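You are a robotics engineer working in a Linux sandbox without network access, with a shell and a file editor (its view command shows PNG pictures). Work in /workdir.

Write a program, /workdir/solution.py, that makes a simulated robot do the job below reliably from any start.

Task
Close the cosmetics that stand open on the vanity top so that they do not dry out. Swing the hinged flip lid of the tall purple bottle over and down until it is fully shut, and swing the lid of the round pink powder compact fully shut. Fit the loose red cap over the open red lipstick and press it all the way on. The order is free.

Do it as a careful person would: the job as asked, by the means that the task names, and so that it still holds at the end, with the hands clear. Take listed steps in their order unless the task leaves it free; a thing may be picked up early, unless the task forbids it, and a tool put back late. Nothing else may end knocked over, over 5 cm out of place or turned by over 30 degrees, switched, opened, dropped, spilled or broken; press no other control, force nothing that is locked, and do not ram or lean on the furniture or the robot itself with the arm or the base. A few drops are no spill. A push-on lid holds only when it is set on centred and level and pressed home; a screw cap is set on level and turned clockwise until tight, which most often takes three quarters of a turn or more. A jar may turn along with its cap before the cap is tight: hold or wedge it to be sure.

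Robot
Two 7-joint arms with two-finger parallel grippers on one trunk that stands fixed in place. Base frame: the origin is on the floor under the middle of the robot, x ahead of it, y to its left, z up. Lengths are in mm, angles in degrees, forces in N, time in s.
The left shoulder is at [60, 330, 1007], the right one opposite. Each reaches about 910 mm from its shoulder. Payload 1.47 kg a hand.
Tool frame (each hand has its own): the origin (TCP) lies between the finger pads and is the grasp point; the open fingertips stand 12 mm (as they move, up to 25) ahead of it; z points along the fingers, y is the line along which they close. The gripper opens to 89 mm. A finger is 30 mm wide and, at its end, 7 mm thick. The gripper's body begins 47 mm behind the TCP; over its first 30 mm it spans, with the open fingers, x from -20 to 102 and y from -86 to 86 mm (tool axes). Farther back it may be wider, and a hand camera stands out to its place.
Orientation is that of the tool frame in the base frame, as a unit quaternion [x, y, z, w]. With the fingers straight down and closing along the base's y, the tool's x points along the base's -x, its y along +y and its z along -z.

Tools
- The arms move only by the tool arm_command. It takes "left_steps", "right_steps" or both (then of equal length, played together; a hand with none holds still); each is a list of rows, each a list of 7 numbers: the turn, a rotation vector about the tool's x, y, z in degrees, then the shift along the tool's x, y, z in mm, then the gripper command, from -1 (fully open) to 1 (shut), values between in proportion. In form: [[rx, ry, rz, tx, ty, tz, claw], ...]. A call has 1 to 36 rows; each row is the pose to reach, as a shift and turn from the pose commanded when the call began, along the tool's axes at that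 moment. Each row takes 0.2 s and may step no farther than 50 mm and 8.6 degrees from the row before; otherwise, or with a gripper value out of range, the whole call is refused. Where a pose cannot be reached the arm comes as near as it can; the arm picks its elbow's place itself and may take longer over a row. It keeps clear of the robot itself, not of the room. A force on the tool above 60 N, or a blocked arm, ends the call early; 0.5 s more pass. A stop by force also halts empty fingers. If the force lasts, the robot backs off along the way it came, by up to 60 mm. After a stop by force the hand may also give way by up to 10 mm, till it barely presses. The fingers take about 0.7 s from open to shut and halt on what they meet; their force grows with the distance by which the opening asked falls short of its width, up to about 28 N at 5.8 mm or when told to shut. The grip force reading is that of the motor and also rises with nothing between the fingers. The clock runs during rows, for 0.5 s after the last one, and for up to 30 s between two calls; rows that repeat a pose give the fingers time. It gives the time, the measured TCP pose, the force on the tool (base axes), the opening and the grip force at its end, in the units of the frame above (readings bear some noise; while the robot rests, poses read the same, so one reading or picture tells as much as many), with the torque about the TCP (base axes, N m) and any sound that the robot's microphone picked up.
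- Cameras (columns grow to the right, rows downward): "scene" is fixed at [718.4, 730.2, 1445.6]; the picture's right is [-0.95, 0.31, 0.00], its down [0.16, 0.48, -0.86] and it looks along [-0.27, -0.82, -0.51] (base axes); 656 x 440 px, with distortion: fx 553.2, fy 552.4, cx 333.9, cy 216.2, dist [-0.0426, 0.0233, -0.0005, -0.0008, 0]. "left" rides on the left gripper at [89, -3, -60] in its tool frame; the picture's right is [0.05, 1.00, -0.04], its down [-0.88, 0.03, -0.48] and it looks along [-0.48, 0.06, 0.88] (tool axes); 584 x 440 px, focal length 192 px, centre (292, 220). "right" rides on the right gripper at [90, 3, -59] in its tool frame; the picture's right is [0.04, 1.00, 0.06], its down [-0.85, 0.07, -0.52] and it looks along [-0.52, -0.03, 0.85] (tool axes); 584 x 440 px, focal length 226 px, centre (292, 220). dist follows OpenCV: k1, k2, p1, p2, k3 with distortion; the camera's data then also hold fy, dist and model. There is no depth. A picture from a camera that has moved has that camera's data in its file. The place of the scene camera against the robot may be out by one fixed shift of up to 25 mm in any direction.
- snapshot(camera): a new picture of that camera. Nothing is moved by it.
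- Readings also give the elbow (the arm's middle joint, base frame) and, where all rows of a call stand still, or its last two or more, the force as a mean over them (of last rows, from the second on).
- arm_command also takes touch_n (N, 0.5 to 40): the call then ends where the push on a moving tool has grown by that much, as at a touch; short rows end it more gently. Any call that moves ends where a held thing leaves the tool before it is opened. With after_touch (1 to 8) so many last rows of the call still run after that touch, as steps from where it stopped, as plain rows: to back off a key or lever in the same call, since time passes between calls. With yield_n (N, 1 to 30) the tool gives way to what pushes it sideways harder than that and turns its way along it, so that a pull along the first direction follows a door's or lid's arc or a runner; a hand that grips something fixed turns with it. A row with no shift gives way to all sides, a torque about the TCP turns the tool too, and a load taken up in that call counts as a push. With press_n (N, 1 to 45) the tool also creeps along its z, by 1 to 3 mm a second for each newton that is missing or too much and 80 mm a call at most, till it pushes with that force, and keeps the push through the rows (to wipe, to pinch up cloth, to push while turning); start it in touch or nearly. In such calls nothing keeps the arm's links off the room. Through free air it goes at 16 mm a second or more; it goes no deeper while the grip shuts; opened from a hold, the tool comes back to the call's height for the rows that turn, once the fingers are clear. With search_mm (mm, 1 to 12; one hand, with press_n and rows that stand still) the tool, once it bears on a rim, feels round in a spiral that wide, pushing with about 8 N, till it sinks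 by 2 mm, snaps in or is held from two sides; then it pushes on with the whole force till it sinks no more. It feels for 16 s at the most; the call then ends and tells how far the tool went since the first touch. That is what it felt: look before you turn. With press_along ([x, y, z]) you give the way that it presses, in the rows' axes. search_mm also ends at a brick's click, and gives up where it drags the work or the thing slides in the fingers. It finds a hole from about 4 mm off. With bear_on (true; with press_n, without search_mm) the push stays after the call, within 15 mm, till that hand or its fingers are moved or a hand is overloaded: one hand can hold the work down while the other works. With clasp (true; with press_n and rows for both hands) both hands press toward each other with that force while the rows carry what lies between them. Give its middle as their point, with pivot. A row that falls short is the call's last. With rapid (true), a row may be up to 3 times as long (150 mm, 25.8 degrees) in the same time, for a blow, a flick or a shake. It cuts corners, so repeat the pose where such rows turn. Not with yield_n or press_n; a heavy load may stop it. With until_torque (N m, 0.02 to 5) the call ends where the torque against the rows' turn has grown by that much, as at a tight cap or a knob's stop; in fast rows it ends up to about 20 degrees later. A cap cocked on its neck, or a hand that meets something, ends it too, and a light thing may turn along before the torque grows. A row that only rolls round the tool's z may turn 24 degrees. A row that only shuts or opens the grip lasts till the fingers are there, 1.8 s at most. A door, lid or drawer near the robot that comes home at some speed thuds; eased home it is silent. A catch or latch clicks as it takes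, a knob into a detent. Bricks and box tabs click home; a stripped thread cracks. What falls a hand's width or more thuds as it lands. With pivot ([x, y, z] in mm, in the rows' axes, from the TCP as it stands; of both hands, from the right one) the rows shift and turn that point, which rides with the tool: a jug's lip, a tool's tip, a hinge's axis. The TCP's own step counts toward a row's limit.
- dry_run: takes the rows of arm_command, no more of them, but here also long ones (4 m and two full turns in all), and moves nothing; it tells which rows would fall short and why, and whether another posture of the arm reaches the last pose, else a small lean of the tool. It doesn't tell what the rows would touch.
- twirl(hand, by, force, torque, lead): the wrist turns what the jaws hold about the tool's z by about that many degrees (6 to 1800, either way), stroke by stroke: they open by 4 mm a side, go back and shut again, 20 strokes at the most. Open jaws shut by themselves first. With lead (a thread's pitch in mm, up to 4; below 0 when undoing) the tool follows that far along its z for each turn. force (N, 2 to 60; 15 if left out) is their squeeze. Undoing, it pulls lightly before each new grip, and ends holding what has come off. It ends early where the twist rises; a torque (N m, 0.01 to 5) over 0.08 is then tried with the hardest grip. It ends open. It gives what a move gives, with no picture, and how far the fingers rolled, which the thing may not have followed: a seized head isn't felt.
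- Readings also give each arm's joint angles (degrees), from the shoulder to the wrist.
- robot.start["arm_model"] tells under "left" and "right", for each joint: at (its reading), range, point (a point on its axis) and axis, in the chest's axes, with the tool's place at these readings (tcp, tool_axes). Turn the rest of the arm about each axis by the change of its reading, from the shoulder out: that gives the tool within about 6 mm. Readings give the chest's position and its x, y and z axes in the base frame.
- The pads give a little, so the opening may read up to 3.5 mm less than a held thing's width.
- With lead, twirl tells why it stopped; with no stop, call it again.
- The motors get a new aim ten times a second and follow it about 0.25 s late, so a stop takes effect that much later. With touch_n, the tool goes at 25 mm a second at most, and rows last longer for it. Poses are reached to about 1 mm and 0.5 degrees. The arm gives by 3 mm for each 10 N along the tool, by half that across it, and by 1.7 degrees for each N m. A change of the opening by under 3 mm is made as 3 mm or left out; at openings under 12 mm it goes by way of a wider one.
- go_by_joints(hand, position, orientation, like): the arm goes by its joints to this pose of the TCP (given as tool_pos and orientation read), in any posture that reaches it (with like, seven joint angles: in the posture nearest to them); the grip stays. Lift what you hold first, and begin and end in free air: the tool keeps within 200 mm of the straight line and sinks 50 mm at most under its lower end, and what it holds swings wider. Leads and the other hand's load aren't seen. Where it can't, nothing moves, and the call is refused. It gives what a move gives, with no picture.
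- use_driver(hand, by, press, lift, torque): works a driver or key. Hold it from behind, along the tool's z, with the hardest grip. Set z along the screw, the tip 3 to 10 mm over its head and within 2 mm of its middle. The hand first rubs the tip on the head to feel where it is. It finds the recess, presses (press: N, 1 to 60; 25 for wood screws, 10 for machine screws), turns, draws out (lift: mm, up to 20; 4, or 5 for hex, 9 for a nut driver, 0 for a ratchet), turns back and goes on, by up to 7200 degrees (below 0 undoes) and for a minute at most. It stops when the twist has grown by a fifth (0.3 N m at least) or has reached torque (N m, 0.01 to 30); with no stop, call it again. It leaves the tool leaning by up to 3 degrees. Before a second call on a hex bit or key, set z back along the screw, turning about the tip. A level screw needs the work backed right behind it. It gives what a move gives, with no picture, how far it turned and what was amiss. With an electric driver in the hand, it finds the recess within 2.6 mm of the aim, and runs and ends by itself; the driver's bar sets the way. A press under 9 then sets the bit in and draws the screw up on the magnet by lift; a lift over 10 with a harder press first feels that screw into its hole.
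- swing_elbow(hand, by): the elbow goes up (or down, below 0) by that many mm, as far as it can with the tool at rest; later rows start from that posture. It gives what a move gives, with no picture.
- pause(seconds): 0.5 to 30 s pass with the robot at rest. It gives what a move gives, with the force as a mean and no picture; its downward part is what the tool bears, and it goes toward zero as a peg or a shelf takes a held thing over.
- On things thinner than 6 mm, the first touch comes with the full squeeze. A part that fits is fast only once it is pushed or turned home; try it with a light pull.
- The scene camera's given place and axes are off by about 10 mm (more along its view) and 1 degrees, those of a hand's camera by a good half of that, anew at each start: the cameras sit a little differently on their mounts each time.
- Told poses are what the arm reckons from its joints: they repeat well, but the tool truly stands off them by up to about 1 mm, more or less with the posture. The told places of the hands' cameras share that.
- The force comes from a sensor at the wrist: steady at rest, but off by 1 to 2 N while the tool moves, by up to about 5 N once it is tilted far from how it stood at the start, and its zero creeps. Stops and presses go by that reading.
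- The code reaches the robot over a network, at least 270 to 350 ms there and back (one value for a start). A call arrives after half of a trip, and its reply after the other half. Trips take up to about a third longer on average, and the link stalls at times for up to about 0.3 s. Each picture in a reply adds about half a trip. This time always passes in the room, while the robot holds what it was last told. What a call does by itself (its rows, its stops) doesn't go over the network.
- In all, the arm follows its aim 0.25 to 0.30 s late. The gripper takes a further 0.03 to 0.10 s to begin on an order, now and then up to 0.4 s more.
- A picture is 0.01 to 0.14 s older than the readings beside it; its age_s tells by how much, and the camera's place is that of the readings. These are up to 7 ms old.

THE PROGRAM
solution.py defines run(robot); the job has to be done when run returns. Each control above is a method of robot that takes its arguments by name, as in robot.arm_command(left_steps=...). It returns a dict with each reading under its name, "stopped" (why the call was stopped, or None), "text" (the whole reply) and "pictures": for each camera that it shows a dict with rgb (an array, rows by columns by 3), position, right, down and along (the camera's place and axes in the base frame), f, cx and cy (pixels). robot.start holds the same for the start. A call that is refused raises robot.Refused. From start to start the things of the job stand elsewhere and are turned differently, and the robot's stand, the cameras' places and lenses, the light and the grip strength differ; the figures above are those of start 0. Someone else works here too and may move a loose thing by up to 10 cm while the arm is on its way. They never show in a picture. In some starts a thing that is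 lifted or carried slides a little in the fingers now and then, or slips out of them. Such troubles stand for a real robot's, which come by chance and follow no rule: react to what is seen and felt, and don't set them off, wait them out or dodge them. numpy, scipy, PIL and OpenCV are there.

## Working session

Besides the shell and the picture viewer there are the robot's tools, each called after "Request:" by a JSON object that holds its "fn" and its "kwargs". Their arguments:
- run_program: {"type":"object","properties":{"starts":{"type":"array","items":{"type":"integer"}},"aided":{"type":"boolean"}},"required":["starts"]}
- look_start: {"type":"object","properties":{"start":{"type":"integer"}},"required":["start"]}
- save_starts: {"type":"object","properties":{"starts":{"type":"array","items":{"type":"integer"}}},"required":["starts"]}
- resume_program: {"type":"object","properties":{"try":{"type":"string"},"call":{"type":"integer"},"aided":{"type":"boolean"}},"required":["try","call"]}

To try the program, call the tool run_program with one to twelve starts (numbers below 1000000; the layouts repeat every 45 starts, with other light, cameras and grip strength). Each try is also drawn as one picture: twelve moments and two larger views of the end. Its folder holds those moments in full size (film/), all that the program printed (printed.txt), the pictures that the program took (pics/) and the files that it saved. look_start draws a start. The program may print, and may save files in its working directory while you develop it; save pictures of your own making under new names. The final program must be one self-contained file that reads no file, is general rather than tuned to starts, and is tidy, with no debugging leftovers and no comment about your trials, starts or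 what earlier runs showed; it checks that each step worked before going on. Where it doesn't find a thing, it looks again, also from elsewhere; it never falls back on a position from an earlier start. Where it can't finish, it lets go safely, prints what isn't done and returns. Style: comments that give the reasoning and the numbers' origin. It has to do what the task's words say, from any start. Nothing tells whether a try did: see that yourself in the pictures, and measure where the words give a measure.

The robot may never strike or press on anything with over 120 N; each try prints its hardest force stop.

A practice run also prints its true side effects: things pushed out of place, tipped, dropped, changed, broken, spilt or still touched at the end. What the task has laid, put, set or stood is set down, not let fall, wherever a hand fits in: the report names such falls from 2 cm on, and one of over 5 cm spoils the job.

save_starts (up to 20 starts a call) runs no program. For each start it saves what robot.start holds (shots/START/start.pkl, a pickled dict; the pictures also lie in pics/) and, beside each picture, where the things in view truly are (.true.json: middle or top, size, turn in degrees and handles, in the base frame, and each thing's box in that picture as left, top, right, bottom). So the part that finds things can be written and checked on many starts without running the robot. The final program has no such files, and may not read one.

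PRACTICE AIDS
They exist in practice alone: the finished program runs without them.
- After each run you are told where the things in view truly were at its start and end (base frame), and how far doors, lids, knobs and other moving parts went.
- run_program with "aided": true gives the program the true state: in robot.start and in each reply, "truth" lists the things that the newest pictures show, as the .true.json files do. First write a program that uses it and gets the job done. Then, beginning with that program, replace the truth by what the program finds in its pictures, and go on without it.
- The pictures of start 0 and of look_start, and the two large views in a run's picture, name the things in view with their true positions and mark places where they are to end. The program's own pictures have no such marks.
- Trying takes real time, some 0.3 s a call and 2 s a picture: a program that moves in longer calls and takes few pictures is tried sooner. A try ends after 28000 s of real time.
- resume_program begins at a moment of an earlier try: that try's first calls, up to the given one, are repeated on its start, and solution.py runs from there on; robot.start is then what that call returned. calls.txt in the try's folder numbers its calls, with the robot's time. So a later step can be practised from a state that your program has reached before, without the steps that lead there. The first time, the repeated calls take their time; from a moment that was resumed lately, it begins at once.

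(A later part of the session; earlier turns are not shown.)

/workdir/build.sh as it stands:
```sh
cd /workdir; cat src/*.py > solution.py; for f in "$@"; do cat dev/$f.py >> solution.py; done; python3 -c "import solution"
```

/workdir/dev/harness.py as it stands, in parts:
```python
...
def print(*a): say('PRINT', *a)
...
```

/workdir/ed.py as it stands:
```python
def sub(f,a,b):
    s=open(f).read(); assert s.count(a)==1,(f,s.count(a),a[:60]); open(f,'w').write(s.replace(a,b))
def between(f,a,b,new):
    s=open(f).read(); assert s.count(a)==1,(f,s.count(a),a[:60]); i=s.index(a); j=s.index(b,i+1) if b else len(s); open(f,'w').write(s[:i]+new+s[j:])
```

```bash
cd /workdir && cat src/c_motion.py src/d_job.py
```

```text
# ---------------------------------------------------------------- the arm

SHOULDER = np.array([60.0, 330.0, 1007.0])
UPPER_ARM, FOREARM = 298, 351  # from the arm model, as are the next two
WRIST_BEHIND, WRIST_ASIDE = 247, 76  # the wrist's place from the TCP, along and across the tool


class Arm:
    """Moves one hand through absolute poses and keeps its latest readings."""

    def __init__(self, robot, side):
        self.robot, self.side = robot, side
        self.asked_opening = FULL_OPENING
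        self.clicked = False
        self.read(robot.start)

    def read(self, reply):
        def get(name):
            return np.array(reply[f"{self.side}_{name}"], float)

        self.pose = get("tool_pos"), Rotation.from_quat(get("orientation")).as_matrix()
        self.force, self.torque, self.opening = get("wrist_force"), get("torque"), float(get("gripper_width"))
        self.joints = get("joint angles")
        self.clicked |= any(line.startswith("heard") and ("click" in line or "snap" in line)
                            for line in reply["text"].splitlines())
        return reply

    def rows(self, poses):
        """Rows count from the commanded pose. The measured one stands in for it, which holds
        as long as the hand bears no load."""
        position, axes = self.pose
        claw = 1 - 2 * self.asked_opening / FULL_OPENING
        return {f"{self.side}_steps": [np.r_[turn_between(axes, r), (p - position) @ axes, claw].tolist()
                                       for p, r in poses]}

    def can_follow(self, poses):
        reply = self.robot.dry_run(**self.rows(poses))
        return "would fall short" not in reply["text"]

    def follow(self, poses, step=35.0, turn=7.5, **options):
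        """Go through the poses; True if a touch that was asked for ended the move."""
        path = subdivide([self.pose] + poses, step, turn)
        for first in range(0, len(path), 36):
            reply = self.read(self.robot.arm_command(**self.rows(path[first:first + 36]), **options))
            if reply["stopped"] and "touch_n" in options:
                return True
            if reply["stopped"]:
                raise Setback(reply["stopped"])
            if "out of reach" in reply["text"]:
                raise Setback("the arm fell short")
        return False

    def go_by_joints(self, pose, like):
        self.read(self.robot.go_by_joints(hand=self.side, position=pose[0].tolist(), like=like,
                                          orientation=Rotation.from_matrix(pose[1]).as_quat().tolist()))

    def settle(self):
        """The hand still creeps by half a millimetre when a move's reply comes."""
        self.read(self.robot.pause(seconds=0.5))

    def set_opening(self, opening):
        if opening != self.asked_opening:
            self.asked_opening = opening
            self.read(self.robot.arm_command(**self.rows([self.pose])))

    def bear_down(self, force, rows):
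        down = (-UP @ self.pose[1]).tolist()
        self.read(self.robot.arm_command(**self.rows([self.pose] * rows), press_n=force, press_along=down))

    def press_home(self):
        """Press straight down, harder by stages until it clicks, then take the load off."""
        for force in (12, 22, 33, 45):
            if not self.clicked or force == 12:
                self.bear_down(force, 8)
        # The arm is a spring of about 1 N/mm, and would leap if it were let go loaded.
        self.bear_down(1, 14)
        return self.clicked


# ---------------------------------------------------------------- keeping clear

def surface_points(box, spacing):
    ticks = [np.linspace(low, high, int((high - low) / spacing) + 2) for low, high in box]
    grid = np.array(list(itertools.product(*ticks)))
    return grid[((grid == grid.min(0)) | (grid == grid.max(0))).any(1)]


def wrist_and_elbow(positions, fingers):
    """Where wrist and elbow lie, with the elbow up, for TCP positions and finger directions."""
    behind = positions - WRIST_BEHIND * fingers
    outward = unit((behind - SHOULDER) * [1, 1, 0])
    wrist = behind
    for _ in range(3):
        span = np.clip(np.linalg.norm(wrist - SHOULDER, axis=1, keepdims=True), 100, UPPER_ARM + FOREARM)
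        way = unit(wrist - SHOULDER)
        out = (UPPER_ARM ** 2 - FOREARM ** 2 + span ** 2) / (2 * span)
        elbow = SHOULDER + way * out + unit(UP - way * way[:, 2:]) * np.sqrt(abs(UPPER_ARM ** 2 - out ** 2))
        # The wrist's offset lies in the plane of forearm and tool, and stays on the lower
        # side when the two line up.
        lead = unit(wrist - elbow) * [1, 1, 0] + 0.2 * (outward + UP)
        wrist = behind - WRIST_ASIDE * unit(lead - fingers * (lead * fingers).sum(1, keepdims=True))
    return wrist, elbow


def stretch(poses):
    """The wrist's distance from the shoulder at each pose."""
    wrist, _ = wrist_and_elbow(np.array([p for p, _ in poses]), np.array([r[:, 2] for _, r in poses]))
    return np.linalg.norm(wrist - SHOULDER, axis=1)


def strain(poses):
    """0 in easy reach, growing to 1 where the arm is all but straight or folded."""
    spans = stretch(poses)
    return max((spans.max() - 590) / 50, (300 - spans.min()) / 80, 0)


@functools.lru_cache(maxsize=None)
def hand_points(opening):
    return np.vstack([surface_points(box, 14) for box in hand_boxes(opening)])


def clearances(poses, solids, opening, load=()):
    """For each pose, the least distance of hand, load, wrist and forearm from the solids."""
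    positions, axes = np.array([p for p, _ in poses]), np.array([r for _, r in poses])
    local = np.vstack([hand_points(round(opening)), *load, np.outer([-140, -175, -210, -245], UP)])
    wrist, elbow = wrist_and_elbow(positions, axes[:, :, 2])
    forearm = wrist[:, None] + (elbow - wrist)[:, None] * np.linspace(0, 1, 8)[:, None]
    points = np.concatenate([local @ axes.transpose(0, 2, 1) + positions[:, None], forearm], axis=1)
    radii = np.r_[np.zeros(len(local) - 4), [48] * 4, [58] * 8]
    least = np.full(len(poses), np.inf)
    for middle, frame, half_sizes, rounding in solids:
        x, y, z = np.moveaxis(abs((points - middle) @ frame) - half_sizes, -1, 0)
        side = np.sqrt(np.maximum(x + rounding, 0) ** 2 + np.maximum(y + rounding, 0) ** 2) - rounding
        distance = np.sqrt(np.maximum(side, 0) ** 2 + np.maximum(z, 0) ** 2)
        least = np.minimum(least, (distance - radii).min(1))
    return least


# ---------------------------------------------------------------- looking and getting about

class Worker:
    """Knows where things stand and takes the left hand among them."""

    def __init__(self, robot):
        self.robot = robot
        self.arm = Arm(robot, "left")
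        self.camera = Camera(self.arm)
        self.vanity = None
        self.things = {}
        self.load = []  # points of what the hand holds, in tool axes

    def others(self, *these):
        return [thing for thing in self.things.values() if thing not in these]

    def solids(self, *without):
        return self.vanity.solids() + [s for thing in self.others(*without) for s in thing.solids()]

    def get_ready(self):
        """Swing the idle arm aside, and find the vanity from above the height of the rack."""
        idle = Arm(self.robot, "right")
        idle.follow([(np.array([330.0, -470.0, 1290.0]), rotation(UP * -60) @ idle.pose[1])], step=45)
        # The left hand starts out toward the job, though at times with its joints wound up.
        ahead = heading_of(self.arm.pose[0] - SHOULDER)

        def lookout(radius, swing, turn, tilt):
            return SHOULDER + level(ahead + swing) * radius + UP * 240, tool_axes(ahead + turn, tilt)

        raised = [(np.r_[self.arm.pose[0][:2], 1280], self.arm.pose[1])]
        if self.arm.can_follow(raised):
            self.arm.follow(raised)
        self.arm.go_by_joints(lookout(470, 0, 0, 40), [-ahead, -30, 0, 110, 0, 50, 0])
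        views = []
        for place in ((470, 0, 0, 40), (540, 12, -30, 40), (520, -12, 15, 25), (430, 25, 25, 30), (430, -25, -25, 30)):
            if self.arm.can_follow([lookout(*place)]):
                self.arm.follow([lookout(*place)])
                views.append(self.camera.look())
                self.vanity = Vanity.find(views) if len(views) >= 3 else None
                if self.vanity:
                    return
        raise Setback("the vanity was not found")

    def route(self, goal, then=()):
        """The shortest of some simple ways to the goal that is clear, and that the arm can
        follow along with the poses after it; None if there is none."""
        start, solids = self.arm.pose, self.solids()
        hub = self.vanity.to_base([40, 230, 300])

        def ways_out(pose):
            over = UP * max(hub[2] - pose[0][2], 0)
            back = -unit(pose[1][:, 2] * [1, 1, 0] + 1e-6)
            return [[]] + [[shifted(pose, by)] for by in (
                UP * 60, UP * 60 + back * 60, UP * 70 + back * 150, over, over + back * 100)]

        def length(way):
            return np.linalg.norm(np.diff([p for p, _ in [start] + way], axis=0), axis=1).sum()

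        middles = [[], [(hub, tool_axes(heading_of(hub - SHOULDER), 30))]]
        ways = [a + m + b + [goal] for a in ways_out(start) for m in middles for b in ways_out(goal)]
        ends = clearances([start, goal], solids, self.arm.opening, self.load)
        refusals = 0
        for way in sorted(ways, key=length):
            path = subdivide([start] + way, 15, 6)
            if stretch(path).max() > max(640, *stretch([start, goal])):
                continue
            # Keep 25 mm off, or as much of that as can be gained since leaving a tight spot.
            gone = np.linalg.norm(np.array([p for p, _ in path])[:, None] - [start[0], goal[0]], axis=2)
            needed = np.minimum((ends - 2 + 0.1 * gone).min(1), 25)
            if (clearances(path, solids, self.arm.opening, self.load) >= needed).all():
                if self.arm.can_follow(way + list(then)):
                    return way
                refusals += 1
                if refusals == 3:
                    break
        return None

    def travel(self, way):
        self.arm.follow([pose for pose in way for _ in range(2)])  # a repeated pose keeps the corner

    def start_best(self, plans, opening):
        """Go to the first pose of the cheapest workable (cost, poses, ...) plan, and give it."""
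        if opening < self.arm.asked_opening:
            self.arm.set_opening(opening)
        for plan in sorted((p for p in plans if np.isfinite(p[0])), key=lambda p: p[0])[:12]:
            poses = plan[1]
            way = self.route(poses[0], poses[1:-1:len(poses) // 12 + 1] + poses[-1:])
            if way:
                self.travel(way)
                self.arm.set_opening(opening)
                return plan
        raise Setback("there is no clear way for the hand")

    def cost(self, poses, solids, opening, load=(), least=4.0):
        """Low for poses that are roomy, in easy reach and kind to the wrist."""
        effort = strain(poses)
        room = clearances(poses, solids, opening, load).min() if effort <= 1 else 0
        if room < least:
            return np.inf
        twist = max(np.linalg.norm(turn_between(tool_axes(heading_of(p - SHOULDER), 30), r))
                    for p, r in (poses[0], poses[-1]))
        return 30 / min(room, 30) + effort ** 2 + (twist / 90) ** 2

    def look_from(self, target, offset):
        """Take a picture of the target from an offset (outward, left, up), or from farther
        off if the hand doesn't fit in there. Gives a list, empty if that fails as well."""
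        ahead = heading_of(target - SHOULDER)
        view, solids = self.camera.views[0], self.solids()
        lens, sight = (view.origin - view.pose[0]) @ view.pose[1], view.pose[1].T @ view.axes
        for back, higher in ((0, 0), (20, 40), (50, 90), (100, 160)):
            eye = target + rotation(UP * ahead) @ (np.array(offset) + [-back, 0, higher])
            plans = []
            for turn, tilt in itertools.product(range(-60, 61, 20), range(5, 76, 10)):
                axes = tool_axes(ahead + turn, tilt)
                pose = eye - axes @ lens, axes
                # The picture is free of the fingers round a spot 10 degrees above its middle.
                aside = np.degrees(np.arccos(unit(target - eye) @ axes @ sight @ [0, -sin(10), cos(10)] * 0.9999))
                if aside < 26:
                    plans.append((self.cost([pose], solids, 0, self.load, least=25) + (aside / 25) ** 2, [pose]))
            try:
                self.start_best(plans, 0)
                return [self.camera.look()]
            except Setback:
                continue
        return []

    def survey(self, wanted):
        """Find all the things afresh; looks from more places while a wanted one is missing."""
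        rounds = (([170, 150, 0], [(-130, -20, 350), (-10, 130, 350), (20, -30, 370)]),
                  ([130, 120, 0], [(-60, 60, 330), (-170, 90, 330), (-70, -60, 340)]),
                  ([200, 350, 0], [(-130, -60, 400), (-60, 120, 400), (0, -40, 420)]))
        for target, offsets in rounds:
            views = [v for offset in offsets for v in self.look_from(self.vanity.to_base(target), offset)]
            found = self.recognise(views) if len(views) > 1 else {}
            self.things.update(found)
            if all(name in found for name in wanted):
                self.vanity = self.vanity.refined(views, np.median([t.foot[2] for t in found.values()]))
                return
        raise Setback("not found: " + ", ".join(name for name in wanted if name not in found))

    def recognise(self, views):
        found = {}
        for kinds in ((Bottle,), (Compact,), (Cap, Lipstick)):
            ranked = []
            for kind in kinds:
                for thing in kind.candidates(views, self.vanity, 3):
                    agreement = thing.fit(views, list(found.values()), thing.SPREAD * [1, 1, 0.3, 1, 0.3, 0.3])
                    ranked.append((agreement - abs(thing.scale - 1), thing))
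            for merit, thing in sorted(ranked, key=lambda pair: -pair[0]):
                taken = any(np.linalg.norm(thing.foot - other.foot) < 15 for other in found.values())
                if merit > 0.4 and thing.name not in found and not taken:
                    found[thing.name] = thing
        return found

    def inspect(self, thing, height, offsets):
        """Refit a thing to close pictures, taken from these offsets to a point above its foot."""
        views = [v for offset in offsets for v in self.look_from(thing.foot + UP * height, offset)]
        if len(views) < 2 or thing.fit(views, self.others(thing), reaches=(10, 6, 3, 2, 2)) < 0.5:
            raise Setback(f"the {thing.name} is not where it was")
        return views

    def confirm(self, thing):
        """Look once more just before touching a thing, as someone may have moved any of them."""
        view = self.camera.look()
        for each in self.things.values():
            seen = each.evidence(view, self.others(each))
            if len(seen) > 100 and seen.mean() < -0.2:
                raise Setback(f"the {each.name} has moved")
        twin = copy.deepcopy(thing)
        agreement = twin.fit([view], self.others(thing), [10, 10, 0, 0, 0, 0], reaches=(10, 5, 2))
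        if agreement < 0.4 or np.linalg.norm(twin.foot - thing.foot) > 3:
            raise Setback(f"the {thing.name} has moved")
        thing.state = twin.state
        return view


# ---------------------------------------------------------------- the three jobs

FINGERTIPS = surface_points(((-15, 15), (-7, 7), (-14, TIP)), 2)  # the shut fingers, in tool axes


def pushing_pose(thing, angle, axes, radius):
    """The pose in which the shut fingers just touch the outside of a lid at this angle, with
    their lowest edge that far out from the hinge."""
    hinge, along, normal = thing.lid_frame(angle)
    points = FINGERTIPS @ axes.T
    position = along * radius - points[points[:, 2] < points[:, 2].min() + 0.5].mean(0)
    out, across, off = ((points + position) @ np.c_[along, np.cross(along, normal), normal] / thing.scale).T
    on_lid = (np.hypot(out - thing.RADIUS, across) < thing.RADIUS) | (
        (abs(across) < 5) & (out > 0) & (out < thing.LENGTH))
    return hinge + position + normal * (thing.THICKNESS - off[on_lid].min()) * thing.scale, axes


class Job(Worker):

    def push_shut(self, thing, radius_at):
        """Push a lid along its arc with the shut fingers and press it into its catch."""
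        ahead = heading_of(thing.foot - SHOULDER)
        solids = self.solids(thing)
        angles = np.linspace(max(thing.angle, 12), 12, int(thing.angle / 6) + 2)
        # Start 12 mm off the lid: level with it while it leans back, else along its normal.
        off = 12 * thing.lid_frame(min(angles[0], 90))[2]
        plans = []
        for turn, tilt in itertools.product(range(-60, 61, 15), range(15, 66, 10)):
            axes = tool_axes(ahead + turn, tilt)
            if strain([pushing_pose(thing, angles[0], axes, radius_at(angles[0]))]) > 1:
                continue
            arc = [pushing_pose(thing, a, axes, radius_at(a)) for a in angles]
            poses = [shifted(arc[0], off + UP * 30), shifted(arc[0], off)] + arc
            # A lid that leans back is lifted best by the fingers' flat side, square to it.
            askew = cos(ahead + turn - thing.heading) ** 2 if thing.angle > 90 else 0
            plans.append((self.cost(poses[:2] + arc[::4] + arc[-1:], solids, 0) + 2 * askew, poses))
        poses = self.start_best(plans, 0)[1]
        was = thing.foot
        self.confirm(thing)
        poses = [shifted(pose, thing.foot - was) for pose in poses]
        self.arm.clicked = False
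        self.arm.follow(poses[1:], step=8)
        self.arm.follow([shifted(pushing_pose(thing, 0, poses[0][1], radius_at(0)), -UP * 8)], step=3, touch_n=3)
        clicked = self.arm.press_home()
        self.arm.follow([shifted(self.arm.pose, UP * 8), shifted(self.arm.pose, UP * 35)], step=8)
        thing.state[4] = 0
        return clicked

    def close_bottle(self):
        bottle = self.things["bottle"]
        self.inspect(bottle, 170, [(-20, -70, 150), (-120, 0, 110), (-20, 100, 130)])
        clicked = self.push_shut(bottle, lambda a: np.interp(a, [0, 90, 150], [23, 28, 30]))
        self.inspect(bottle, 170, [(-20, 100, 130), (-120, 0, 110)])
        if not clicked or bottle.angle > 10:
            raise Setback("the bottle's lid did not catch")

    def swing_by_pinch(self, compact):
        """Take the compact's lid between the fingers and turn it most of the way down.

        Its hinge is stiffer than its grip on the marble, so a push on the upright lid would
        only slide it away. A held lid presses the pan onto the top instead.
        """
        solids = self.solids(compact) + compact.solids()[:1]
        radius = compact.RADIUS * compact.scale

        def pinch(angle, slant, side):
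            hinge, along, normal = compact.lid_frame(angle)
            z = np.cross(along, normal) * sin(slant) - along * cos(slant)
            middle = hinge + along * radius + normal * compact.THICKNESS / 2
            # The fingertips go 18 mm in over the lid's rim.
            return middle - z * (radius - 18 + TIP), np.c_[np.cross(side * normal, z), side * normal, z]

        plans = []
        for slant, side, end in itertools.product(range(-60, 61, 10), (1, -1), (42, 50, 58, 66)):
            arc = [pinch(a, slant, side) for a in np.linspace(compact.angle, end, 14)]
            poses = [shifted(arc[0], -40 * arc[0][1][:, 2])] + arc + [shifted(arc[-1], -35 * arc[-1][1][:, 2])]
            plans.append((self.cost(poses[:1] + arc[::4] + poses[-2:], solids, 30) + ((end - 42) / 14) ** 2, poses, end))
        _, poses, end = self.start_best(plans, 30)
        was = compact.foot
        self.confirm(compact)
        poses = [shifted(pose, compact.foot - was) for pose in poses]
        self.arm.follow(poses[1:2], step=10)
        self.arm.set_opening(0)
        held = 3 < self.arm.opening < 12
        if held:
            self.arm.follow(poses[2:-1])
            compact.state[4] = end
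        self.arm.set_opening(20)
        self.arm.follow([shifted(self.arm.pose, -35 * self.arm.pose[1][:, 2])], step=10)
        if not held:
            raise Setback("the fingers missed the compact's lid")

    def close_compact(self):
        compact = self.things["compact"]
        self.inspect(compact, 25, [(10, -70, 170), (-90, 0, 160), (0, 90, 160)])
        if compact.angle > 68:
            self.swing_by_pinch(compact)
        clicked = self.push_shut(compact, lambda a: compact.scale * np.interp(a, [0, 45], [56, 62]))
        self.inspect(compact, 10, [(0, 90, 130), (-110, 0, 120)])
        if not clicked or compact.angle > 10:
            raise Setback("the compact's lid did not catch")

    def cap_lipstick(self):
        cap, lipstick = self.things["cap"], self.things["lipstick"]
        self.inspect(lipstick, 30, [(-80, -30, 150), (-20, 80, 150)])
        self.inspect(cap, 20, [(-20, 80, 150), (-80, -30, 150)])
        self.pick_cap(cap, lipstick)
        self.fit_cap(cap, lipstick)

    @staticmethod
    def holding_pose(mouth, axes):
        """The pads' middle, 12 mm ahead of the TCP, holds the cap 30 mm above its mouth."""
        return mouth + UP * 30 - axes[:, 2] * 12, axes

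    def upright_plans(self, thing, heights, tilt, solids, opening):
        """Plans to bring the cap's mouth through these heights above a thing's foot."""
        ahead = heading_of(thing.foot - SHOULDER)
        for turn in range(-100, 101, 10):
            poses = [self.holding_pose(thing.foot + UP * h, tool_axes(ahead + turn, tilt)) for h in heights]
            yield self.cost(poses, solids, opening), poses

    def pick_cap(self, cap, lipstick):
        plans = []
        for tilt in range(10, 66, 5):
            later = min(c for c, _ in self.upright_plans(lipstick, (80, 29), tilt, self.solids(cap, lipstick), 34))
            if np.isfinite(later):
                plans += [(c + later, poses, tilt) for c, poses in self.upright_plans(cap, (45, 20, 0), tilt, self.solids(cap), 38)]
        _, poses, self.tilt = self.start_best(plans, 38)
        self.confirm(cap)
        self.arm.follow([self.holding_pose(cap.foot, poses[0][1])], step=10)
        self.confirm(cap)
        self.arm.set_opening(0)
        if not 16 < self.arm.opening < 24:
            raise Setback("the fingers missed the cap")
        del self.things["cap"]
        view = self.camera.look()
        cap.fit([view], (), [3, 3, 0, 0, 0, 0])
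        cap.state[3] = heading_of(self.arm.pose[1][:, 2])
        self.mouth = (cap.foot - self.arm.pose[0]) @ self.arm.pose[1]
        self.load = [(cap.parts()[0][0] - self.arm.pose[0]) @ self.arm.pose[1]]
        self.arm.follow([shifted(self.arm.pose, UP * 45)], step=12)

    def fit_cap(self, cap, lipstick):
        poses = self.start_best(self.upright_plans(lipstick, (80, 29), self.tilt, self.solids(lipstick), 34), 0)[1]
        axes = poses[0][1]
        ahead = level(heading_of(axes[:, 2]))
        views = []
        for back, side in ((30, 25), (30, -25), (35, 0)):
            pose = shifted(poses[0], -ahead * back + axes[:, 1] * side)
            if clearances([pose], self.solids(lipstick), 21, self.load)[0] > 6:
                self.arm.follow([pose], step=15)
                views.append(self.camera.look())
        lipstick.fit(views, self.others(lipstick), [10, 10, 0, 0, 0, 1])
        cap.state[:4] = *(self.arm.pose[0] + self.arm.pose[1] @ self.mouth), heading_of(ahead)
        cap.fit(views[-1:], [lipstick], [3, 3, 0, 0, 0, 0])
        self.mouth = (cap.foot - self.arm.pose[0]) @ self.arm.pose[1]
        self.insert(cap, lipstick, axes)

    def insert(self, cap, lipstick, axes):
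        def at(height):
            return lipstick.foot + UP * height - axes @ self.mouth, axes

        self.arm.follow([at(75)], step=15)
        self.arm.settle()
        self.arm.follow([at(51)], step=5)
        self.arm.settle()
        self.arm.clicked = False
        self.arm.follow([at(50), at(50), at(27)], step=2, touch_n=3)
        self.arm.press_home()
        self.arm.set_opening(34)
        self.load = []
        cap.state[:3] = lipstick.foot + UP * 29
        self.things["cap"] = cap
        self.arm.follow([shifted(self.arm.pose, UP * 50)], step=12)


def run(robot):
    job = Job(robot)
    job.get_ready()
    job.survey(["bottle", "compact", "cap", "lipstick"])
    for step in (job.close_compact, job.close_bottle, job.cap_lipstick):
        for attempt in range(2):
            try:
                step()
                break
            except Setback as trouble:
                print("setback:", trouble)
                job.survey(["bottle", "compact"])
    job.look_from(job.vanity.to_base([150, 150, 0]), (-130, 0, 380))
```

```bash
cd /workdir && cat dev/harness.py lib.py showlog.py t6.py t7.py mont.py; cat runs/007_start8/trace.txt; cat runs/007_start26/trace.txt
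```

```text
# ======== development harness
import pickle, time, traceback, builtins, sys
np.set_printoptions(precision=1, suppress=True, linewidth=200)
LOG = []; TRUTH = {}; OUT = []; VIEWS = []
def say(*a): OUT.append(' '.join(str(x) for x in a))
def print(*a): say('PRINT', *a)
def tstate(T):
    o = {}
    for n, m in [('lipstick', 'lipstick'), ('cap', 'lipstick cap')]:
        if m in T: t = T[m]; o[n] = np.array([*t['centre'][:2], t['foot_top_z'][0], 0, t['tilt'], 0])
    for n, b, l in [('bottle', 'body mist bottle', 'body mist flip lid'), ('compact', 'powder compact', 'compact lid')]:
        if b in T and l in T: t = T[b]; o[n] = np.array([*t['centre'][:2], t['foot_top_z'][0], t['yaw'] + 90, T[l]['now'], (t['size'][0] / 72 - 1) * 100])
    return o
class Spy:
    def __init__(s, robot): s._r = robot; s.start = robot.start; s.Refused = robot.Refused; s.n = 0; s.last = {}
    def __getattr__(s, name):
        def call(**kw):
            s.n += 1
            try: r = getattr(s._r, name)(**kw)
            except s.Refused as e:
                say(s.n, name, 'REFUSED', e); LOG.append((name, kw, str(e))); raise
            LOG.append((name, kw, r)); ch = ''
            for t in r.get('truth') or []:
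                TRUTH[t['name']] = t
                if t['name'] in ('hand towel',): continue
                d = [int(v) for v in t['centre']] + [t.get('tilt'), t.get('yaw')] if 'now' not in t else round(t['now'])
                if s.last.get(t['name'], d) != d: ch += f" |{t['name'][-11:]} {d}"
                s.last[t['name']] = d
            extra = [l for l in r['text'].split('\n') if not l.startswith(('left_', 'right_', 't:', 'chest', 'truth', 'left joints', 'right joints', 'taken', 'stops so'))]
            if name == 'dry_run':
                if 'fall short' in r['text']: say(s.n, 'dry', r['text'][27:150])
            elif name != 'snapshot' and (name != 'pause' or extra or ch):
                z = Rotation.from_quat(r['left_orientation']).as_matrix()[:, 2]
                o = {k: v for k, v in kw.items() if k in ('touch_n', 'press_n', 'search_mm')}
                say(s.n, 'mv', r['t'], r['left_tool_pos'], 'h%d t%d' % (heading_of(z), np.degrees(np.arccos(-z[2] * .99999))), 'F', r['left_wrist_force'], 'w', r['left_gripper_width'], 'q', [int(v) for v in r['left_joint angles']], o or '', r['left_torque'] if o else '', extra or '', ch)
            return r
        return call
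_fit = Thing.fit
def fit(self, views, *a, **k):
    before = self.state.copy(); q = _fit(self, views, *a, **k); ts = tstate(TRUTH); who = sys._getframe(1).f_code.co_name
    e = self.state - ts[self.name] if self.name in ts else None
    if e is not None: e[3] = wrap(e[3])
    if who != 'recognise' or q > 0.45:
        say('  fit', who, self.name, [v.index for v in views], 'q%.2f' % q, self.state, 'd', self.state[:3] - before[:3], *(['err', e] if e is not None else []))
    FITS.append((who, self.name, [v.index for v in views], before, self.state.copy(), q))
    return q
FITS = []
Thing.fit = fit
_look = Camera.look
def look(self):
    v = _look(self); v.index = len(VIEWS)
    VIEWS.append(dict(pic=LOG[-1][2]['pictures']['left'], p=v.pose[0], R=v.pose[1], w=self.arm.opening, mount=self.mount.copy(), truth=dict(TRUTH), tag=sys._getframe(1).f_code.co_name, call=len(LOG)))
    return v
Camera.look = look
_best = Worker.start_best
def start_best(self, plans, *a, **k):
    plans = list(plans); who = sys._getframe(1).f_code.co_name
    if who != 'look_from': say(' plans', who, np.sort([p[0] for p in plans])[:3], sum(np.isfinite(p[0]) for p in plans), 'mount', self.camera.mount)
    r = _best(self, plans, *a, **k)
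    if who != 'look_from': say(' chose', round(r[0], 1), [x for x in r[2:] if np.isscalar(x)])
    return r
Worker.start_best = start_best
_run = run
def run(robot):
    t0 = time.process_time()
    try: _run(Spy(robot))
    except Exception: say('PRINT CRASH', traceback.format_exc()[-700:])
    say('cpu', time.process_time() - t0)
    open('trace.txt', 'w').write('\n'.join(OUT) + '\n')
    pickle.dump(VIEWS, open('log.pkl', 'wb')); pickle.dump(FITS, open('fits.pkl', 'wb'))
    builtins.print('\n'.join(l[6:] for l in OUT if l.startswith('PRINT')))
import glob
exec(''.join(open(f).read() for f in sorted(glob.glob('/workdir/src/*.py'))))
def overlay(view,things,size=260,others=()):
    P=np.vstack([view.project(p) for t in things for p,_ in t.parts()]);c=(P.min(0)+P.max(0))/2;h=max((P.max(0)-P.min(0)).max()/2+6,12);k=size/2/h
    M=np.array([[k,0,size/2-k*c[0]],[0,k,size/2-k*c[1]]]);im=cv2.warpAffine(view.rgb.astype('u1')[...,::-1].copy(),M,(size,size),flags=cv2.INTER_CUBIC)
    for t in things:
        ends,share,n=t.borders(view,others);pts=np.vstack([p for p,_ in t.parts()]);pr=view.project(pts[ends]);px=pr[:,0]+(pr[:,1]-pr[:,0])*share[:,None]
        for p in px: cv2.circle(im,tuple(np.round(((p-c)*k+size/2)*16).astype(int)),10,(0,255,0),-1,cv2.LINE_AA,4)
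    return im
def tstate(T):
    o={}
    if 'lipstick' in T: t=T['lipstick'];o['lipstick']=np.array([*t['centre'][:2],t['foot_top_z'][0],0,0,0])
    if 'lipstick cap' in T: t=T['lipstick cap'];o['cap']=np.array([*t['centre'][:2],t['foot_top_z'][0],0,0,0])
    for n,b,l,sz in [('bottle','body mist bottle','body mist flip lid',72),('compact','powder compact','compact lid',72)]:
        if b in T and l in T: t=T[b];o[n]=np.array([*t['centre'][:2],t['foot_top_z'][0],t['yaw']+90,T[l]['now'],(t['size'][0]/sz-1)*100])
    return o
np.set_printoptions(precision=1,suppress=True,linewidth=200)
import pickle,cv2,sys
from mont import mont
L=pickle.load(open(sys.argv[1]+'/log.pkl','rb'))
idx=[int(x) for x in sys.argv[3:]] or range(len(L))
ims=[]
for k in idx:
    i=L[k]['pic']['rgb'][...,::-1].copy();cv2.putText(i,f"{k} {L[k]['tag']}",(5,20),0,0.7,(0,255,255),2);ims.append(i)
cv2.imwrite('v/log.png',mont(ims,int(sys.argv[2])))
from lib import *
import pickle,time,sys
from t2 import alltruth,frame
from t4 import toW
from mont import mont
for s in [0,1,2,4,5,9,13,20,26,31]:
    T=alltruth(s);L=pickle.load(open(f'runs/006_start{s}/log.pkl','rb'));cam=Camera(None);t0=time.time();V=[]
    for k,l in enumerate(L):
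        V.append(cam.add(View(l['pic'],(l['p'],l['R']),l['w'],cam.mount)))
        if k==1: t1=time.time();van=Vanity.find(V);t1=time.time()-t1
    print(s,cam.mount,'van',van.origin-toW(T)([-287,40,0]),round(van.yaw-np.degrees(frame(T)[1]),1),round(van.quality,2),round(t1,1),round(time.time()-t0,1))
    ts=tstate(T)
    for cls in [Bottle,Compact,Lipstick,Cap]:
        t0=time.time()
        for c in cls.candidates(V[2:],van,2 if cls.colour=='red' else 1):
            q=c.fit(V[2:]);e=c.state-ts[c.name];e[3]=wrap(e[3])
            print('   ',c.name,e,round(q,2),int(c.score(V[2:])),round(c.debug[2],2),round(time.time()-t0,1))
from lib import *
import pickle,time,sys
from t2 import alltruth,frame
from t4 import toW
from mont import mont
ims=[]
for s in [0,2,5,13,20]:
    T=alltruth(s);L=pickle.load(open(f'runs/006_start{s}/log.pkl','rb'));cam=Camera(None)
    V=[cam.add(View(l['pic'],(l['p'],l['R']),l['w'],cam.mount)) for l in L];ts=tstate(T)
    for cls in [Cap,Lipstick,Compact,Bottle]:
        c=cls([0,0,0]);c.state=ts[c.name];v=V[4];ims.append(overlay(v,[c],170))
        o=v.rgb;v.rgb=np.dstack([v.colours[c.colour]*127+128]*3);ims.append(overlay(v,[c],170));v.rgb=o
        if cls is Cap:
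            print(s,[sample(v.rgb,v.project(c.foot[None]+UP*h))[0].round().astype(int).tolist() for h in (15,44) for v in V[2:5]])
cv2.imwrite('v/log.png',mont(ims,8))
import cv2,numpy as np,sys
def mont(ims,cols):
    h=max(i.shape[0] for i in ims);w=max(i.shape[1] for i in ims)
    rows=(len(ims)+cols-1)//cols
    o=np.zeros((rows*h,cols*w,3),np.uint8)
    for k,i in enumerate(ims):
        o[k//cols*h:k//cols*h+i.shape[0],k%cols*w:k%cols*w+i.shape[1]]=i
    return o
if __name__=='__main__':
  for c in ['scene','left','right']:
    for b in range(2):
        ims=[]
        for s in range(b*9+1,b*9+10):
            i=cv2.imread(f'shots/{s}/pics/000_{c}.png');cv2.putText(i,str(s),(5,20),0,0.7,(0,255,255),2);ims.append(i)
        cv2.imwrite(f'v/m_{c}{b}.png',mont(ims,3))
1 mv 2.9 [186.6, 710.1, 1185.7] h0 t0 F [0.3, 0.6, 0.0] w 88.7 q [-74, -10, 2, 92, 0, 98, 107]    
3 mv 4.8 [187.0, 709.8, 1280.4] h90 t0 F [0.0, 0.1, 0.0] w 88.7 q [-73, 0, 2, 61, 0, 117, 108]    
4 mv 8.0 [208.7, 776.0, 1246.7] h71 t40 F [-0.3, 0.6, -0.4] w 88.7 q [-68, -26, -2, 114, -2, 52, 1]    
6 mv 9.4 [208.9, 776.0, 1246.7] h71 t40 F [-0.4, 0.5, -0.4] w 88.7 q [-68, -26, -2, 113, -2, 52, 1]    
10 mv 14.1 [119.8, 867.1, 1247.4] h41 t40 F [0.2, 0.5, -0.3] w 88.7 q [-57, -5, -36, 89, 29, 70, -56]     |toothbrush [145, 1153, 901, 24, -129.0]
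11 mv 15.5 [120.2, 866.8, 1247.7] h41 t40 F [-0.1, 0.5, -0.1] w 88.7 q [-57, -5, -36, 89, 29, 70, -56]     |toothbrush [129, 1156, 910, 34, -140.0] |toothbrush [145, 1153, 901, 24, -129.0]
14 mv 19.1 [323.6, 778.5, 1246.5] h86 t24 F [-0.1, 0.8, -0.2] w 88.7 q [-51, -2, -2, 81, -13, 80, 32]    
17 mv 24.4 [323.2, 778.5, 1247.0] h86 t24 F [-0.5, 0.8, -0.2] w 0.0 q [-51, -2, -2, 81, -13, 80, 32]    
19 mv 28.4 [314.2, 420.1, 1067.7] h69 t34 F [-0.3, 0.4, 0.1] w 0.0 q [-32, -65, 25, 152, -4, 67, 53]    
23 mv 33.0 [332.5, 581.1, 1087.3] h68 t15 F [0.3, 0.2, 0.0] w 0.0 q [-40, -32, 1, 130, -7, 68, 32]    
27 mv 37.8 [413.3, 495.9, 1094.6] h29 t24 F [-0.2, -0.1, 0.3] w 0.0 q [-24, -36, 0, 137, -2, 54, 6]    
  fit recognise bottle [3, 4, 5] q0.67 [509.3 639.3 817.8 143.5 119.2   2.7] d [ 1.2 -2.4  1. ] err [ 0.3 -0.7 -4.2  0.5  0.   2.7]
  fit recognise compact [3, 4, 5] q0.83 [325.6 493.9 821.9  95.2  95.6   0.2] d [ 0.9 -0.3  5.1] err [ 0.6 -0.1 -0.1  0.2  1.4 -4. ]
  fit recognise cap [3, 4, 5] q1.00 [447.4 391.1 822.2   2.3  -0.2   0.2] d [ 0.1 -0.3  5.3] err [ 0.4  0.1  0.2  2.3 -0.2  0.2]
  fit recognise cap [3, 4, 5] q0.81 [468.3 477.5 822.7  -8.    0.2 -28.5] d [-1.9 -0.3  5.8] err [ 21.3  86.5   0.7  -8.    0.2 -28.5]
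  fit recognise lipstick [3, 4, 5] q0.53 [447.4 391.1 822.5  55.2   0.   -6. ] d [ 0.  -0.2  5.7] err [-20.6 -86.9   0.5  55.2   0.   -6. ]
  fit recognise lipstick [3, 4, 5] q0.90 [468.3 477.4 822.9   1.    0.   -0.8] d [-1.9 -0.4  6. ] err [ 0.3 -0.6  0.9  1.   0.  -0.8]
31 mv 44.3 [293.7, 482.9, 950.4] h-27 t5 F [0.2, -0.1, 0.1] w 0.0 q [-12, -43, -21, 154, -11, 64, -52]    
34 dry  row 1, 2 (row 1: joint 2 at its end (1 is at the shoulder); short by 28.0 mm and 11.0 degrees; no clear posture reaches th
35 dry  row 2, 3 (row 2: joint 2 at its end (1 is at the shoulder); short by 22.0 mm and 9.0 degrees; no clear posture reaches the
36 dry  row 2, 3 (row 2: joint 2 at its end (1 is at the shoulder); short by 20.0 mm and 9.0 degrees; no clear posture reaches the
38 mv 49.8 [169.9, 442.7, 996.3] h-28 t34 F [-0.1, -0.2, 0.1] w 0.0 q [-33, -89, -39, 162, -7, 90, -68]    
42 mv 56.8 [279.2, 482.9, 940.1] h93 t4 F [-0.3, 0.0, 0.0] w 0.0 q [-62, -48, 27, 157, 18, 65, 41]    
  fit inspect compact [6, 7, 8] q0.79 [325.2 494.  822.4  95.   95.3   0.8] d [-0.4  0.1  0.5] err [ 0.2 -0.   0.4  0.   1.1 -3.4]
 plans swing_by_pinch [2.  2.1 2.7] 18 mount [ 0.2 -0.5  0.1  0.7 -1.8  2.9]
46 mv 63.7 [334.9, 545.7, 950.8] h-146 t11 F [0.3, 0.3, 0.2] w 0.0 q [-49, -13, 11, 131, 1, 72, -35]    
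47 mv 65.3 [334.8, 545.7, 950.8] h-146 t11 F [0.3, 0.4, 0.0] w 30.1 q [-49, -13, 11, 131, 1, 72, -35]    
 chose 2.0 [42]
PRINT CRASH Traceback (most recent call last):
  File "solution.py", line 1176, in run
    try: _run(Spy(robot))
         ~~~~^^^^^^^^^^^^
  File "solution.py", line 1103, in run
    step()
    ~~~~^^
  File "solution.py", line 1016, in close_compact
    self.swing_by_pinch(compact)
    ~~~~~~~~~~~~~~~~~~~^^^^^^^^^
  File "solution.py", line 999, in swing_by_pinch
    self.confirm(compact)
    ~~~~~~~~~~~~^^^^^^^^^
  File "solution.py", line 912, in confirm
    twin = copy.deepcopy(thing)
           ^^^^
NameError: name 'copy' is not defined. Did you forget to import 'copy'?

cpu 4.869172131
1 mv 2.7 [356.6, 163.0, 1183.1] h44 t0 F [-0.3, 0.0, -0.2] w 88.8 q [66, -25, -25, 102, -11, 100, -138]    
3 mv 4.6 [356.0, 163.2, 1280.6] h0 t0 F [0.2, -0.3, 0.1] w 88.8 q [66, -13, -27, 74, -7, 117, -143]    
4 mv 8.4 [469.3, 99.7, 1247.4] h-29 t40 F [0.0, -0.3, 2.2] w 88.8 q [27, -26, 1, 113, 0, 52, 0]    
6 mv 9.8 [470.1, 98.9, 1245.9] h-29 t40 F [-0.1, 0.1, 1.9] w 88.8 q [27, -26, 1, 114, 0, 52, 0]    
10 mv 14.1 [575.2, 168.2, 1247.0] h-59 t39 F [0.4, -0.6, 1.8] w 88.8 q [35, -4, -28, 89, 30, 71, -56]    
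14 mv 18.7 [450.2, -13.5, 1247.6] h-14 t24 F [-0.3, -0.2, 1.6] w 88.8 q [40, -2, 6, 81, -12, 80, 32]    
17 mv 23.8 [450.9, -13.9, 1247.9] h-14 t24 F [-0.3, 0.2, 1.3] w 0.0 q [40, -2, 6, 81, -12, 80, 32]    
19 mv 26.4 [535.7, 33.4, 1070.7] h-30 t45 F [-0.1, -0.3, 2.5] w 0.0 q [37, -10, -6, 131, -8, 13, 8]    
23 mv 30.9 [662.5, 104.7, 1100.5] h-11 t15 F [0.3, -0.3, 0.6] w 0.0 q [29, 22, -11, 69, 2, 72, 9]    
27 mv 35.4 [630.4, -32.5, 1106.7] h-28 t24 F [-0.1, -0.4, 1.3] w 0.0 q [38, 21, -7, 75, 1, 58, 1]    
  fit recognise bottle [3, 4, 5] q0.76 [773.   -6.9 826.8 104.  131.2  -1.3] d [-1.2 -1.8  3.3] err [-1.   2.1  0.8 -0.   1.2 -1.3]
  fit recognise compact [3, 4, 5] q0.87 [632.   18.5 824.2  34.5 105.1  -2.4] d [-0.1 -0.7  0.7] err [-0.   2.5 -1.8 -0.5  0.3 -2.4]
  fit recognise cap [3, 4, 5] q0.71 [ 739.  -166.1  822.8   18.5   -0.4   -7.8] d [ 3.3 -0.3 -0.7] err [ 157.  -110.1   -3.2   18.5   -0.4   -7.8]
  fit recognise cap [3, 4, 5] q0.99 [581.8 -54.1 823.3 -13.6  -0.    0. ] d [ 2.6  1.1 -0.2] err [ -0.2   1.9  -2.7 -13.6  -0.    0. ]
  fit recognise lipstick [3, 4, 5] q0.90 [ 738.9 -166.7  822.6   61.1   -0.     0.7] d [ 3.2 -0.9 -1. ] err [-1.1  2.3 -3.4 61.1 -0.   0.7]
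  fit recognise lipstick [3, 4, 5] q0.47 [582.  -53.9 823.8 253.1  -0.  -35.6] d [2.7 1.3 0.3] err [-158.   115.1   -2.2 -106.9   -0.   -35.6]
31 mv 41.1 [578.9, 33.4, 959.5] h-68 t5 F [0.0, -0.2, 0.6] w 0.0 q [29, 22, -1, 90, 4, 63, -42]    
35 mv 47.0 [545.4, 69.2, 903.9] h-28 t55 F [0.3, -0.5, 2.8] w 0.0 q [-15, 19, 50, 146, 21, -37, -26]    
39 mv 53.8 [600.0, 55.6, 949.5] h29 t4 F [-0.1, -0.6, 0.6] w 0.0 q [73, 41, -64, 85, 35, 72, 38]    
  fit inspect compact [6, 7, 8] q0.75 [630.8  18.4 825.8  35.  105.5  -4.4] d [-1.2 -0.1  1.6] err [-1.2  2.4 -0.2  0.   0.7 -4.4]
 plans swing_by_pinch [2.1 2.3 2.4] 36 mount [-0.1 -0.2 -0.   1.  -2.8  6.2]
43 mv 59.9 [661.9, 89.5, 936.5] h-79 t33 F [1.2, 0.2, 1.1] w 0.0 q [42, 32, -38, 90, 59, 63, -68]    
44 mv 61.2 [661.9, 89.5, 936.4] h-79 t33 F [1.0, 0.1, 0.9] w 30.0 q [42, 32, -38, 90, 59, 63, -68]    
 chose 2.1 [50]
PRINT CRASH Traceback (most recent call last):
  File "solution.py", line 1176, in run
    try: _run(Spy(robot))
         ~~~~^^^^^^^^^^^^
  File "solution.py", line 1103, in run
    step()
    ~~~~^^
  File "solution.py", line 1016, in close_compact
    self.swing_by_pinch(compact)
    ~~~~~~~~~~~~~~~~~~~^^^^^^^^^
  File "solution.py", line 999, in swing_by_pinch
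    self.confirm(compact)
    ~~~~~~~~~~~~^^^^^^^^^
  File "solution.py", line 912, in confirm
    twin = copy.deepcopy(thing)
           ^^^^
NameError: name 'copy' is not defined. Did you forget to import 'copy'?

cpu 4.752532722
```

```bash
cd /workdir && python3 -c "
from ed import *
sub('src/a_geometry.py','import functools','import copy\nimport functools')
" && sh build.sh harness && ls shots/6/pics && python3 -c "
import json
for t in json.load(open('shots/6/pics/000_scene.true.json')): print(t)" | cut -c1-330
```

```text
000_left.json
000_left.png
000_left.true.json
000_right.json
000_right.png
000_right.true.json
000_scene.json
000_scene.png
000_scene.true.json
time_s
things
```

Request:
{"fn": "run_program", "kwargs": {"starts": [8,26], "aided": true}}

```text
start 8: the program ran to its end; ended at 449 s after 378 calls; force stops 0; side effects: none; picture: runs/008_start8/film.png
truly, at the start (base frame, mm): body mist flip lid middle [487.0, 657.0, 1013.0], turned to 119.2 degrees (shut 0.0, open 150.0); compact lid middle [321.0, 538.0, 870.0], turned to 94.2 degrees (shut 0.0, open 120.0); lipstick middle [468.0, 478.0, 855.0], turned 86.0 degrees; sink faucet lever middle [307.0, 920.0, 943.0], turned to -0.0 degrees (shut 0.0, open 30.0); face wash pump middle [508.0, 740.0, 980.0], slid to -0.0 (shut 0.0, open 14.0); hand soap pump middle [537.0, 867.0, 1037.0], slid to -0.0 (shut 0.0, open 14.0); sink drain rod middle [359.0, 978.0, 894.0], slid to -0.0 (shut 0.0, open 16.0); mouth rinse cap middle [265.0, 1109.0, 1033.0], turned -106.0 degrees; body mist bottle middle [509.0, 640.0, 911.0], turned 53.0 degrees; powder compact middle [325.0, 494.0, 827.0], turned 5.0 degrees
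truly, at the end (base frame, mm): body mist flip lid middle [511.0, 640.0, 1004.0], turned to -0.0 degrees (shut 0.0, open 150.0); compact lid middle [325.0, 494.0, 837.0], turned to -0.0 degrees (shut 0.0, open 120.0); lipstick middle [467.0, 477.0, 855.0], turned 86.0 degrees; powder compact middle [325.0, 494.0, 827.0], turned 6.0 degrees; lipstick cap middle [467.0, 477.0, 872.0], turned 157.0 degrees; body mist bottle middle [510.0, 641.0, 911.0], turned 52.0 degrees; face wash pump middle [508.0, 740.0, 980.0], slid to -0.0 (shut 0.0, open 14.0); hand towel middle [651.0, 504.0, 965.0], its own corners [[709.0, 607.0, 809.0], [559.0, 412.0, 833.0], [597.0, 409.0, 812.0], [747.0, 601.0, 845.0]], 11% lying open; face wash pump bottle middle [516.0, 741.0, 886.0], turned -82.0 degrees
truly, parts that move: body mist flip lid turns from 0 (shut) to 150 (open) degrees: 119.2 at the start, -0 to 119.2 on the way, -0 at the end; compact lid turns from 0 (shut) to 120 (open) degrees: 94.2 at the start, -0 to 95.3 on the way, -0 at the end; sink faucet lever turns from 0 (shut) to 30 (open) degrees: -0 at the start, -0 to -0 on the way, -0 at the end; face wash pump slides from 0 (shut) to 14 (open) mm: -0 at the start, -0 to -0 on the way, -0 at the end; hand soap pump slides from 0 (shut) to 14 (open) mm: -0 at the start, -0 to -0 on the way, -0 at the end; sink drain rod slides from 0 (shut) to 16 (open) mm: -0 at the start, -0 to -0 on the way, -0 at the end; daily lotion pump slides from 0 (shut) to 14 (open) mm: -0 at the start, -0 to -0 on the way, -0 at the end; far vanity top drawer slides from 0 (shut) to 379 (open) mm: 0 at the start, 0 to 0 on the way, 0 at the end
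setback: the compact is not where it was
setback: the compact is not where it was
setback: stopped in row 9 (left hand): the arm was blocked; the commanded pose is now the measured one

start 26: the program ran to its end; ended at 370 s after 251 calls; force stops 0; side effects: none; picture: runs/008_start26/film.png
truly, at the start (base frame, mm): body mist flip lid middle [767.0, 21.0, 1014.0], turned to 130.0 degrees (shut 0.0, open 150.0); compact lid middle [672.0, 45.0, 870.0], turned to 104.8 degrees (shut 0.0, open 120.0); lipstick middle [740.0, -169.0, 859.0], turned 67.0 degrees; lipstick cap middle [582.0, -56.0, 848.0], turned -179.0 degrees
truly, at the end (base frame, mm): body mist flip lid middle [774.0, -9.0, 1009.0], turned to 6.4 degrees (shut 0.0, open 150.0); compact lid middle [632.0, 17.0, 842.0], turned to 3.2 degrees (shut 0.0, open 120.0); lipstick middle [739.0, -166.0, 859.0], turned 71.0 degrees; powder compact middle [632.0, 17.0, 831.0], turned -54.0 degrees; body mist bottle middle [774.0, -9.0, 915.0], turned 14.0 degrees; face wash pump middle [846.0, -45.0, 984.0], slid to -0.0 (shut 0.0, open 14.0); lipstick cap middle [739.0, -166.0, 876.0], turned 165.0 degrees; hand towel middle [771.0, -238.0, 969.0], its own corners [[888.0, -227.0, 812.0], [642.0, -215.0, 836.0], [662.0, -248.0, 816.0], [905.0, -262.0, 848.0]], 11% lying open; face wash pump bottle middle [850.0, -52.0, 890.0], turned -147.0 degrees; hand soap pump middle [949.0, 40.0, 1041.0], slid to -0.0 (shut 0.0, open 14.0)
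truly, parts that move: body mist flip lid turns from 0 (shut) to 150 (open) degrees: 130 at the start, 5 to 130 on the way, 6.4 at the end; compact lid turns from 0 (shut) to 120 (open) degrees: 104.8 at the start, 2.2 to 104.8 on the way, 3.2 at the end; face wash pump slides from 0 (shut) to 14 (open) mm: -0 at the start, -0 to -0 on the way, -0 at the end; hand soap pump slides from 0 (shut) to 14 (open) mm: -0 at the start, -0 to -0 on the way, -0 at the end; far vanity top drawer slides from 0 (shut) to 379 (open) mm: 0 at the start, 0 to 0 on the way, 0 at the end; sink faucet lever turns from 0 (shut) to 30 (open) degrees: -0 at the start, -0 to -0 on the way, -0 at the end; daily lotion pump slides from 0 (shut) to 14 (open) mm: -0 at the start, -0 to -0 on the way, -0 at the end; sink drain rod slides from 0 (shut) to 16 (open) mm: -0 at the start, -0 to -0 on the way, -0 at the end
setback: the compact's lid did not catch
setback: the compact has moved
setback: the bottle's lid did not catch
setback: the bottle's lid did not catch
```

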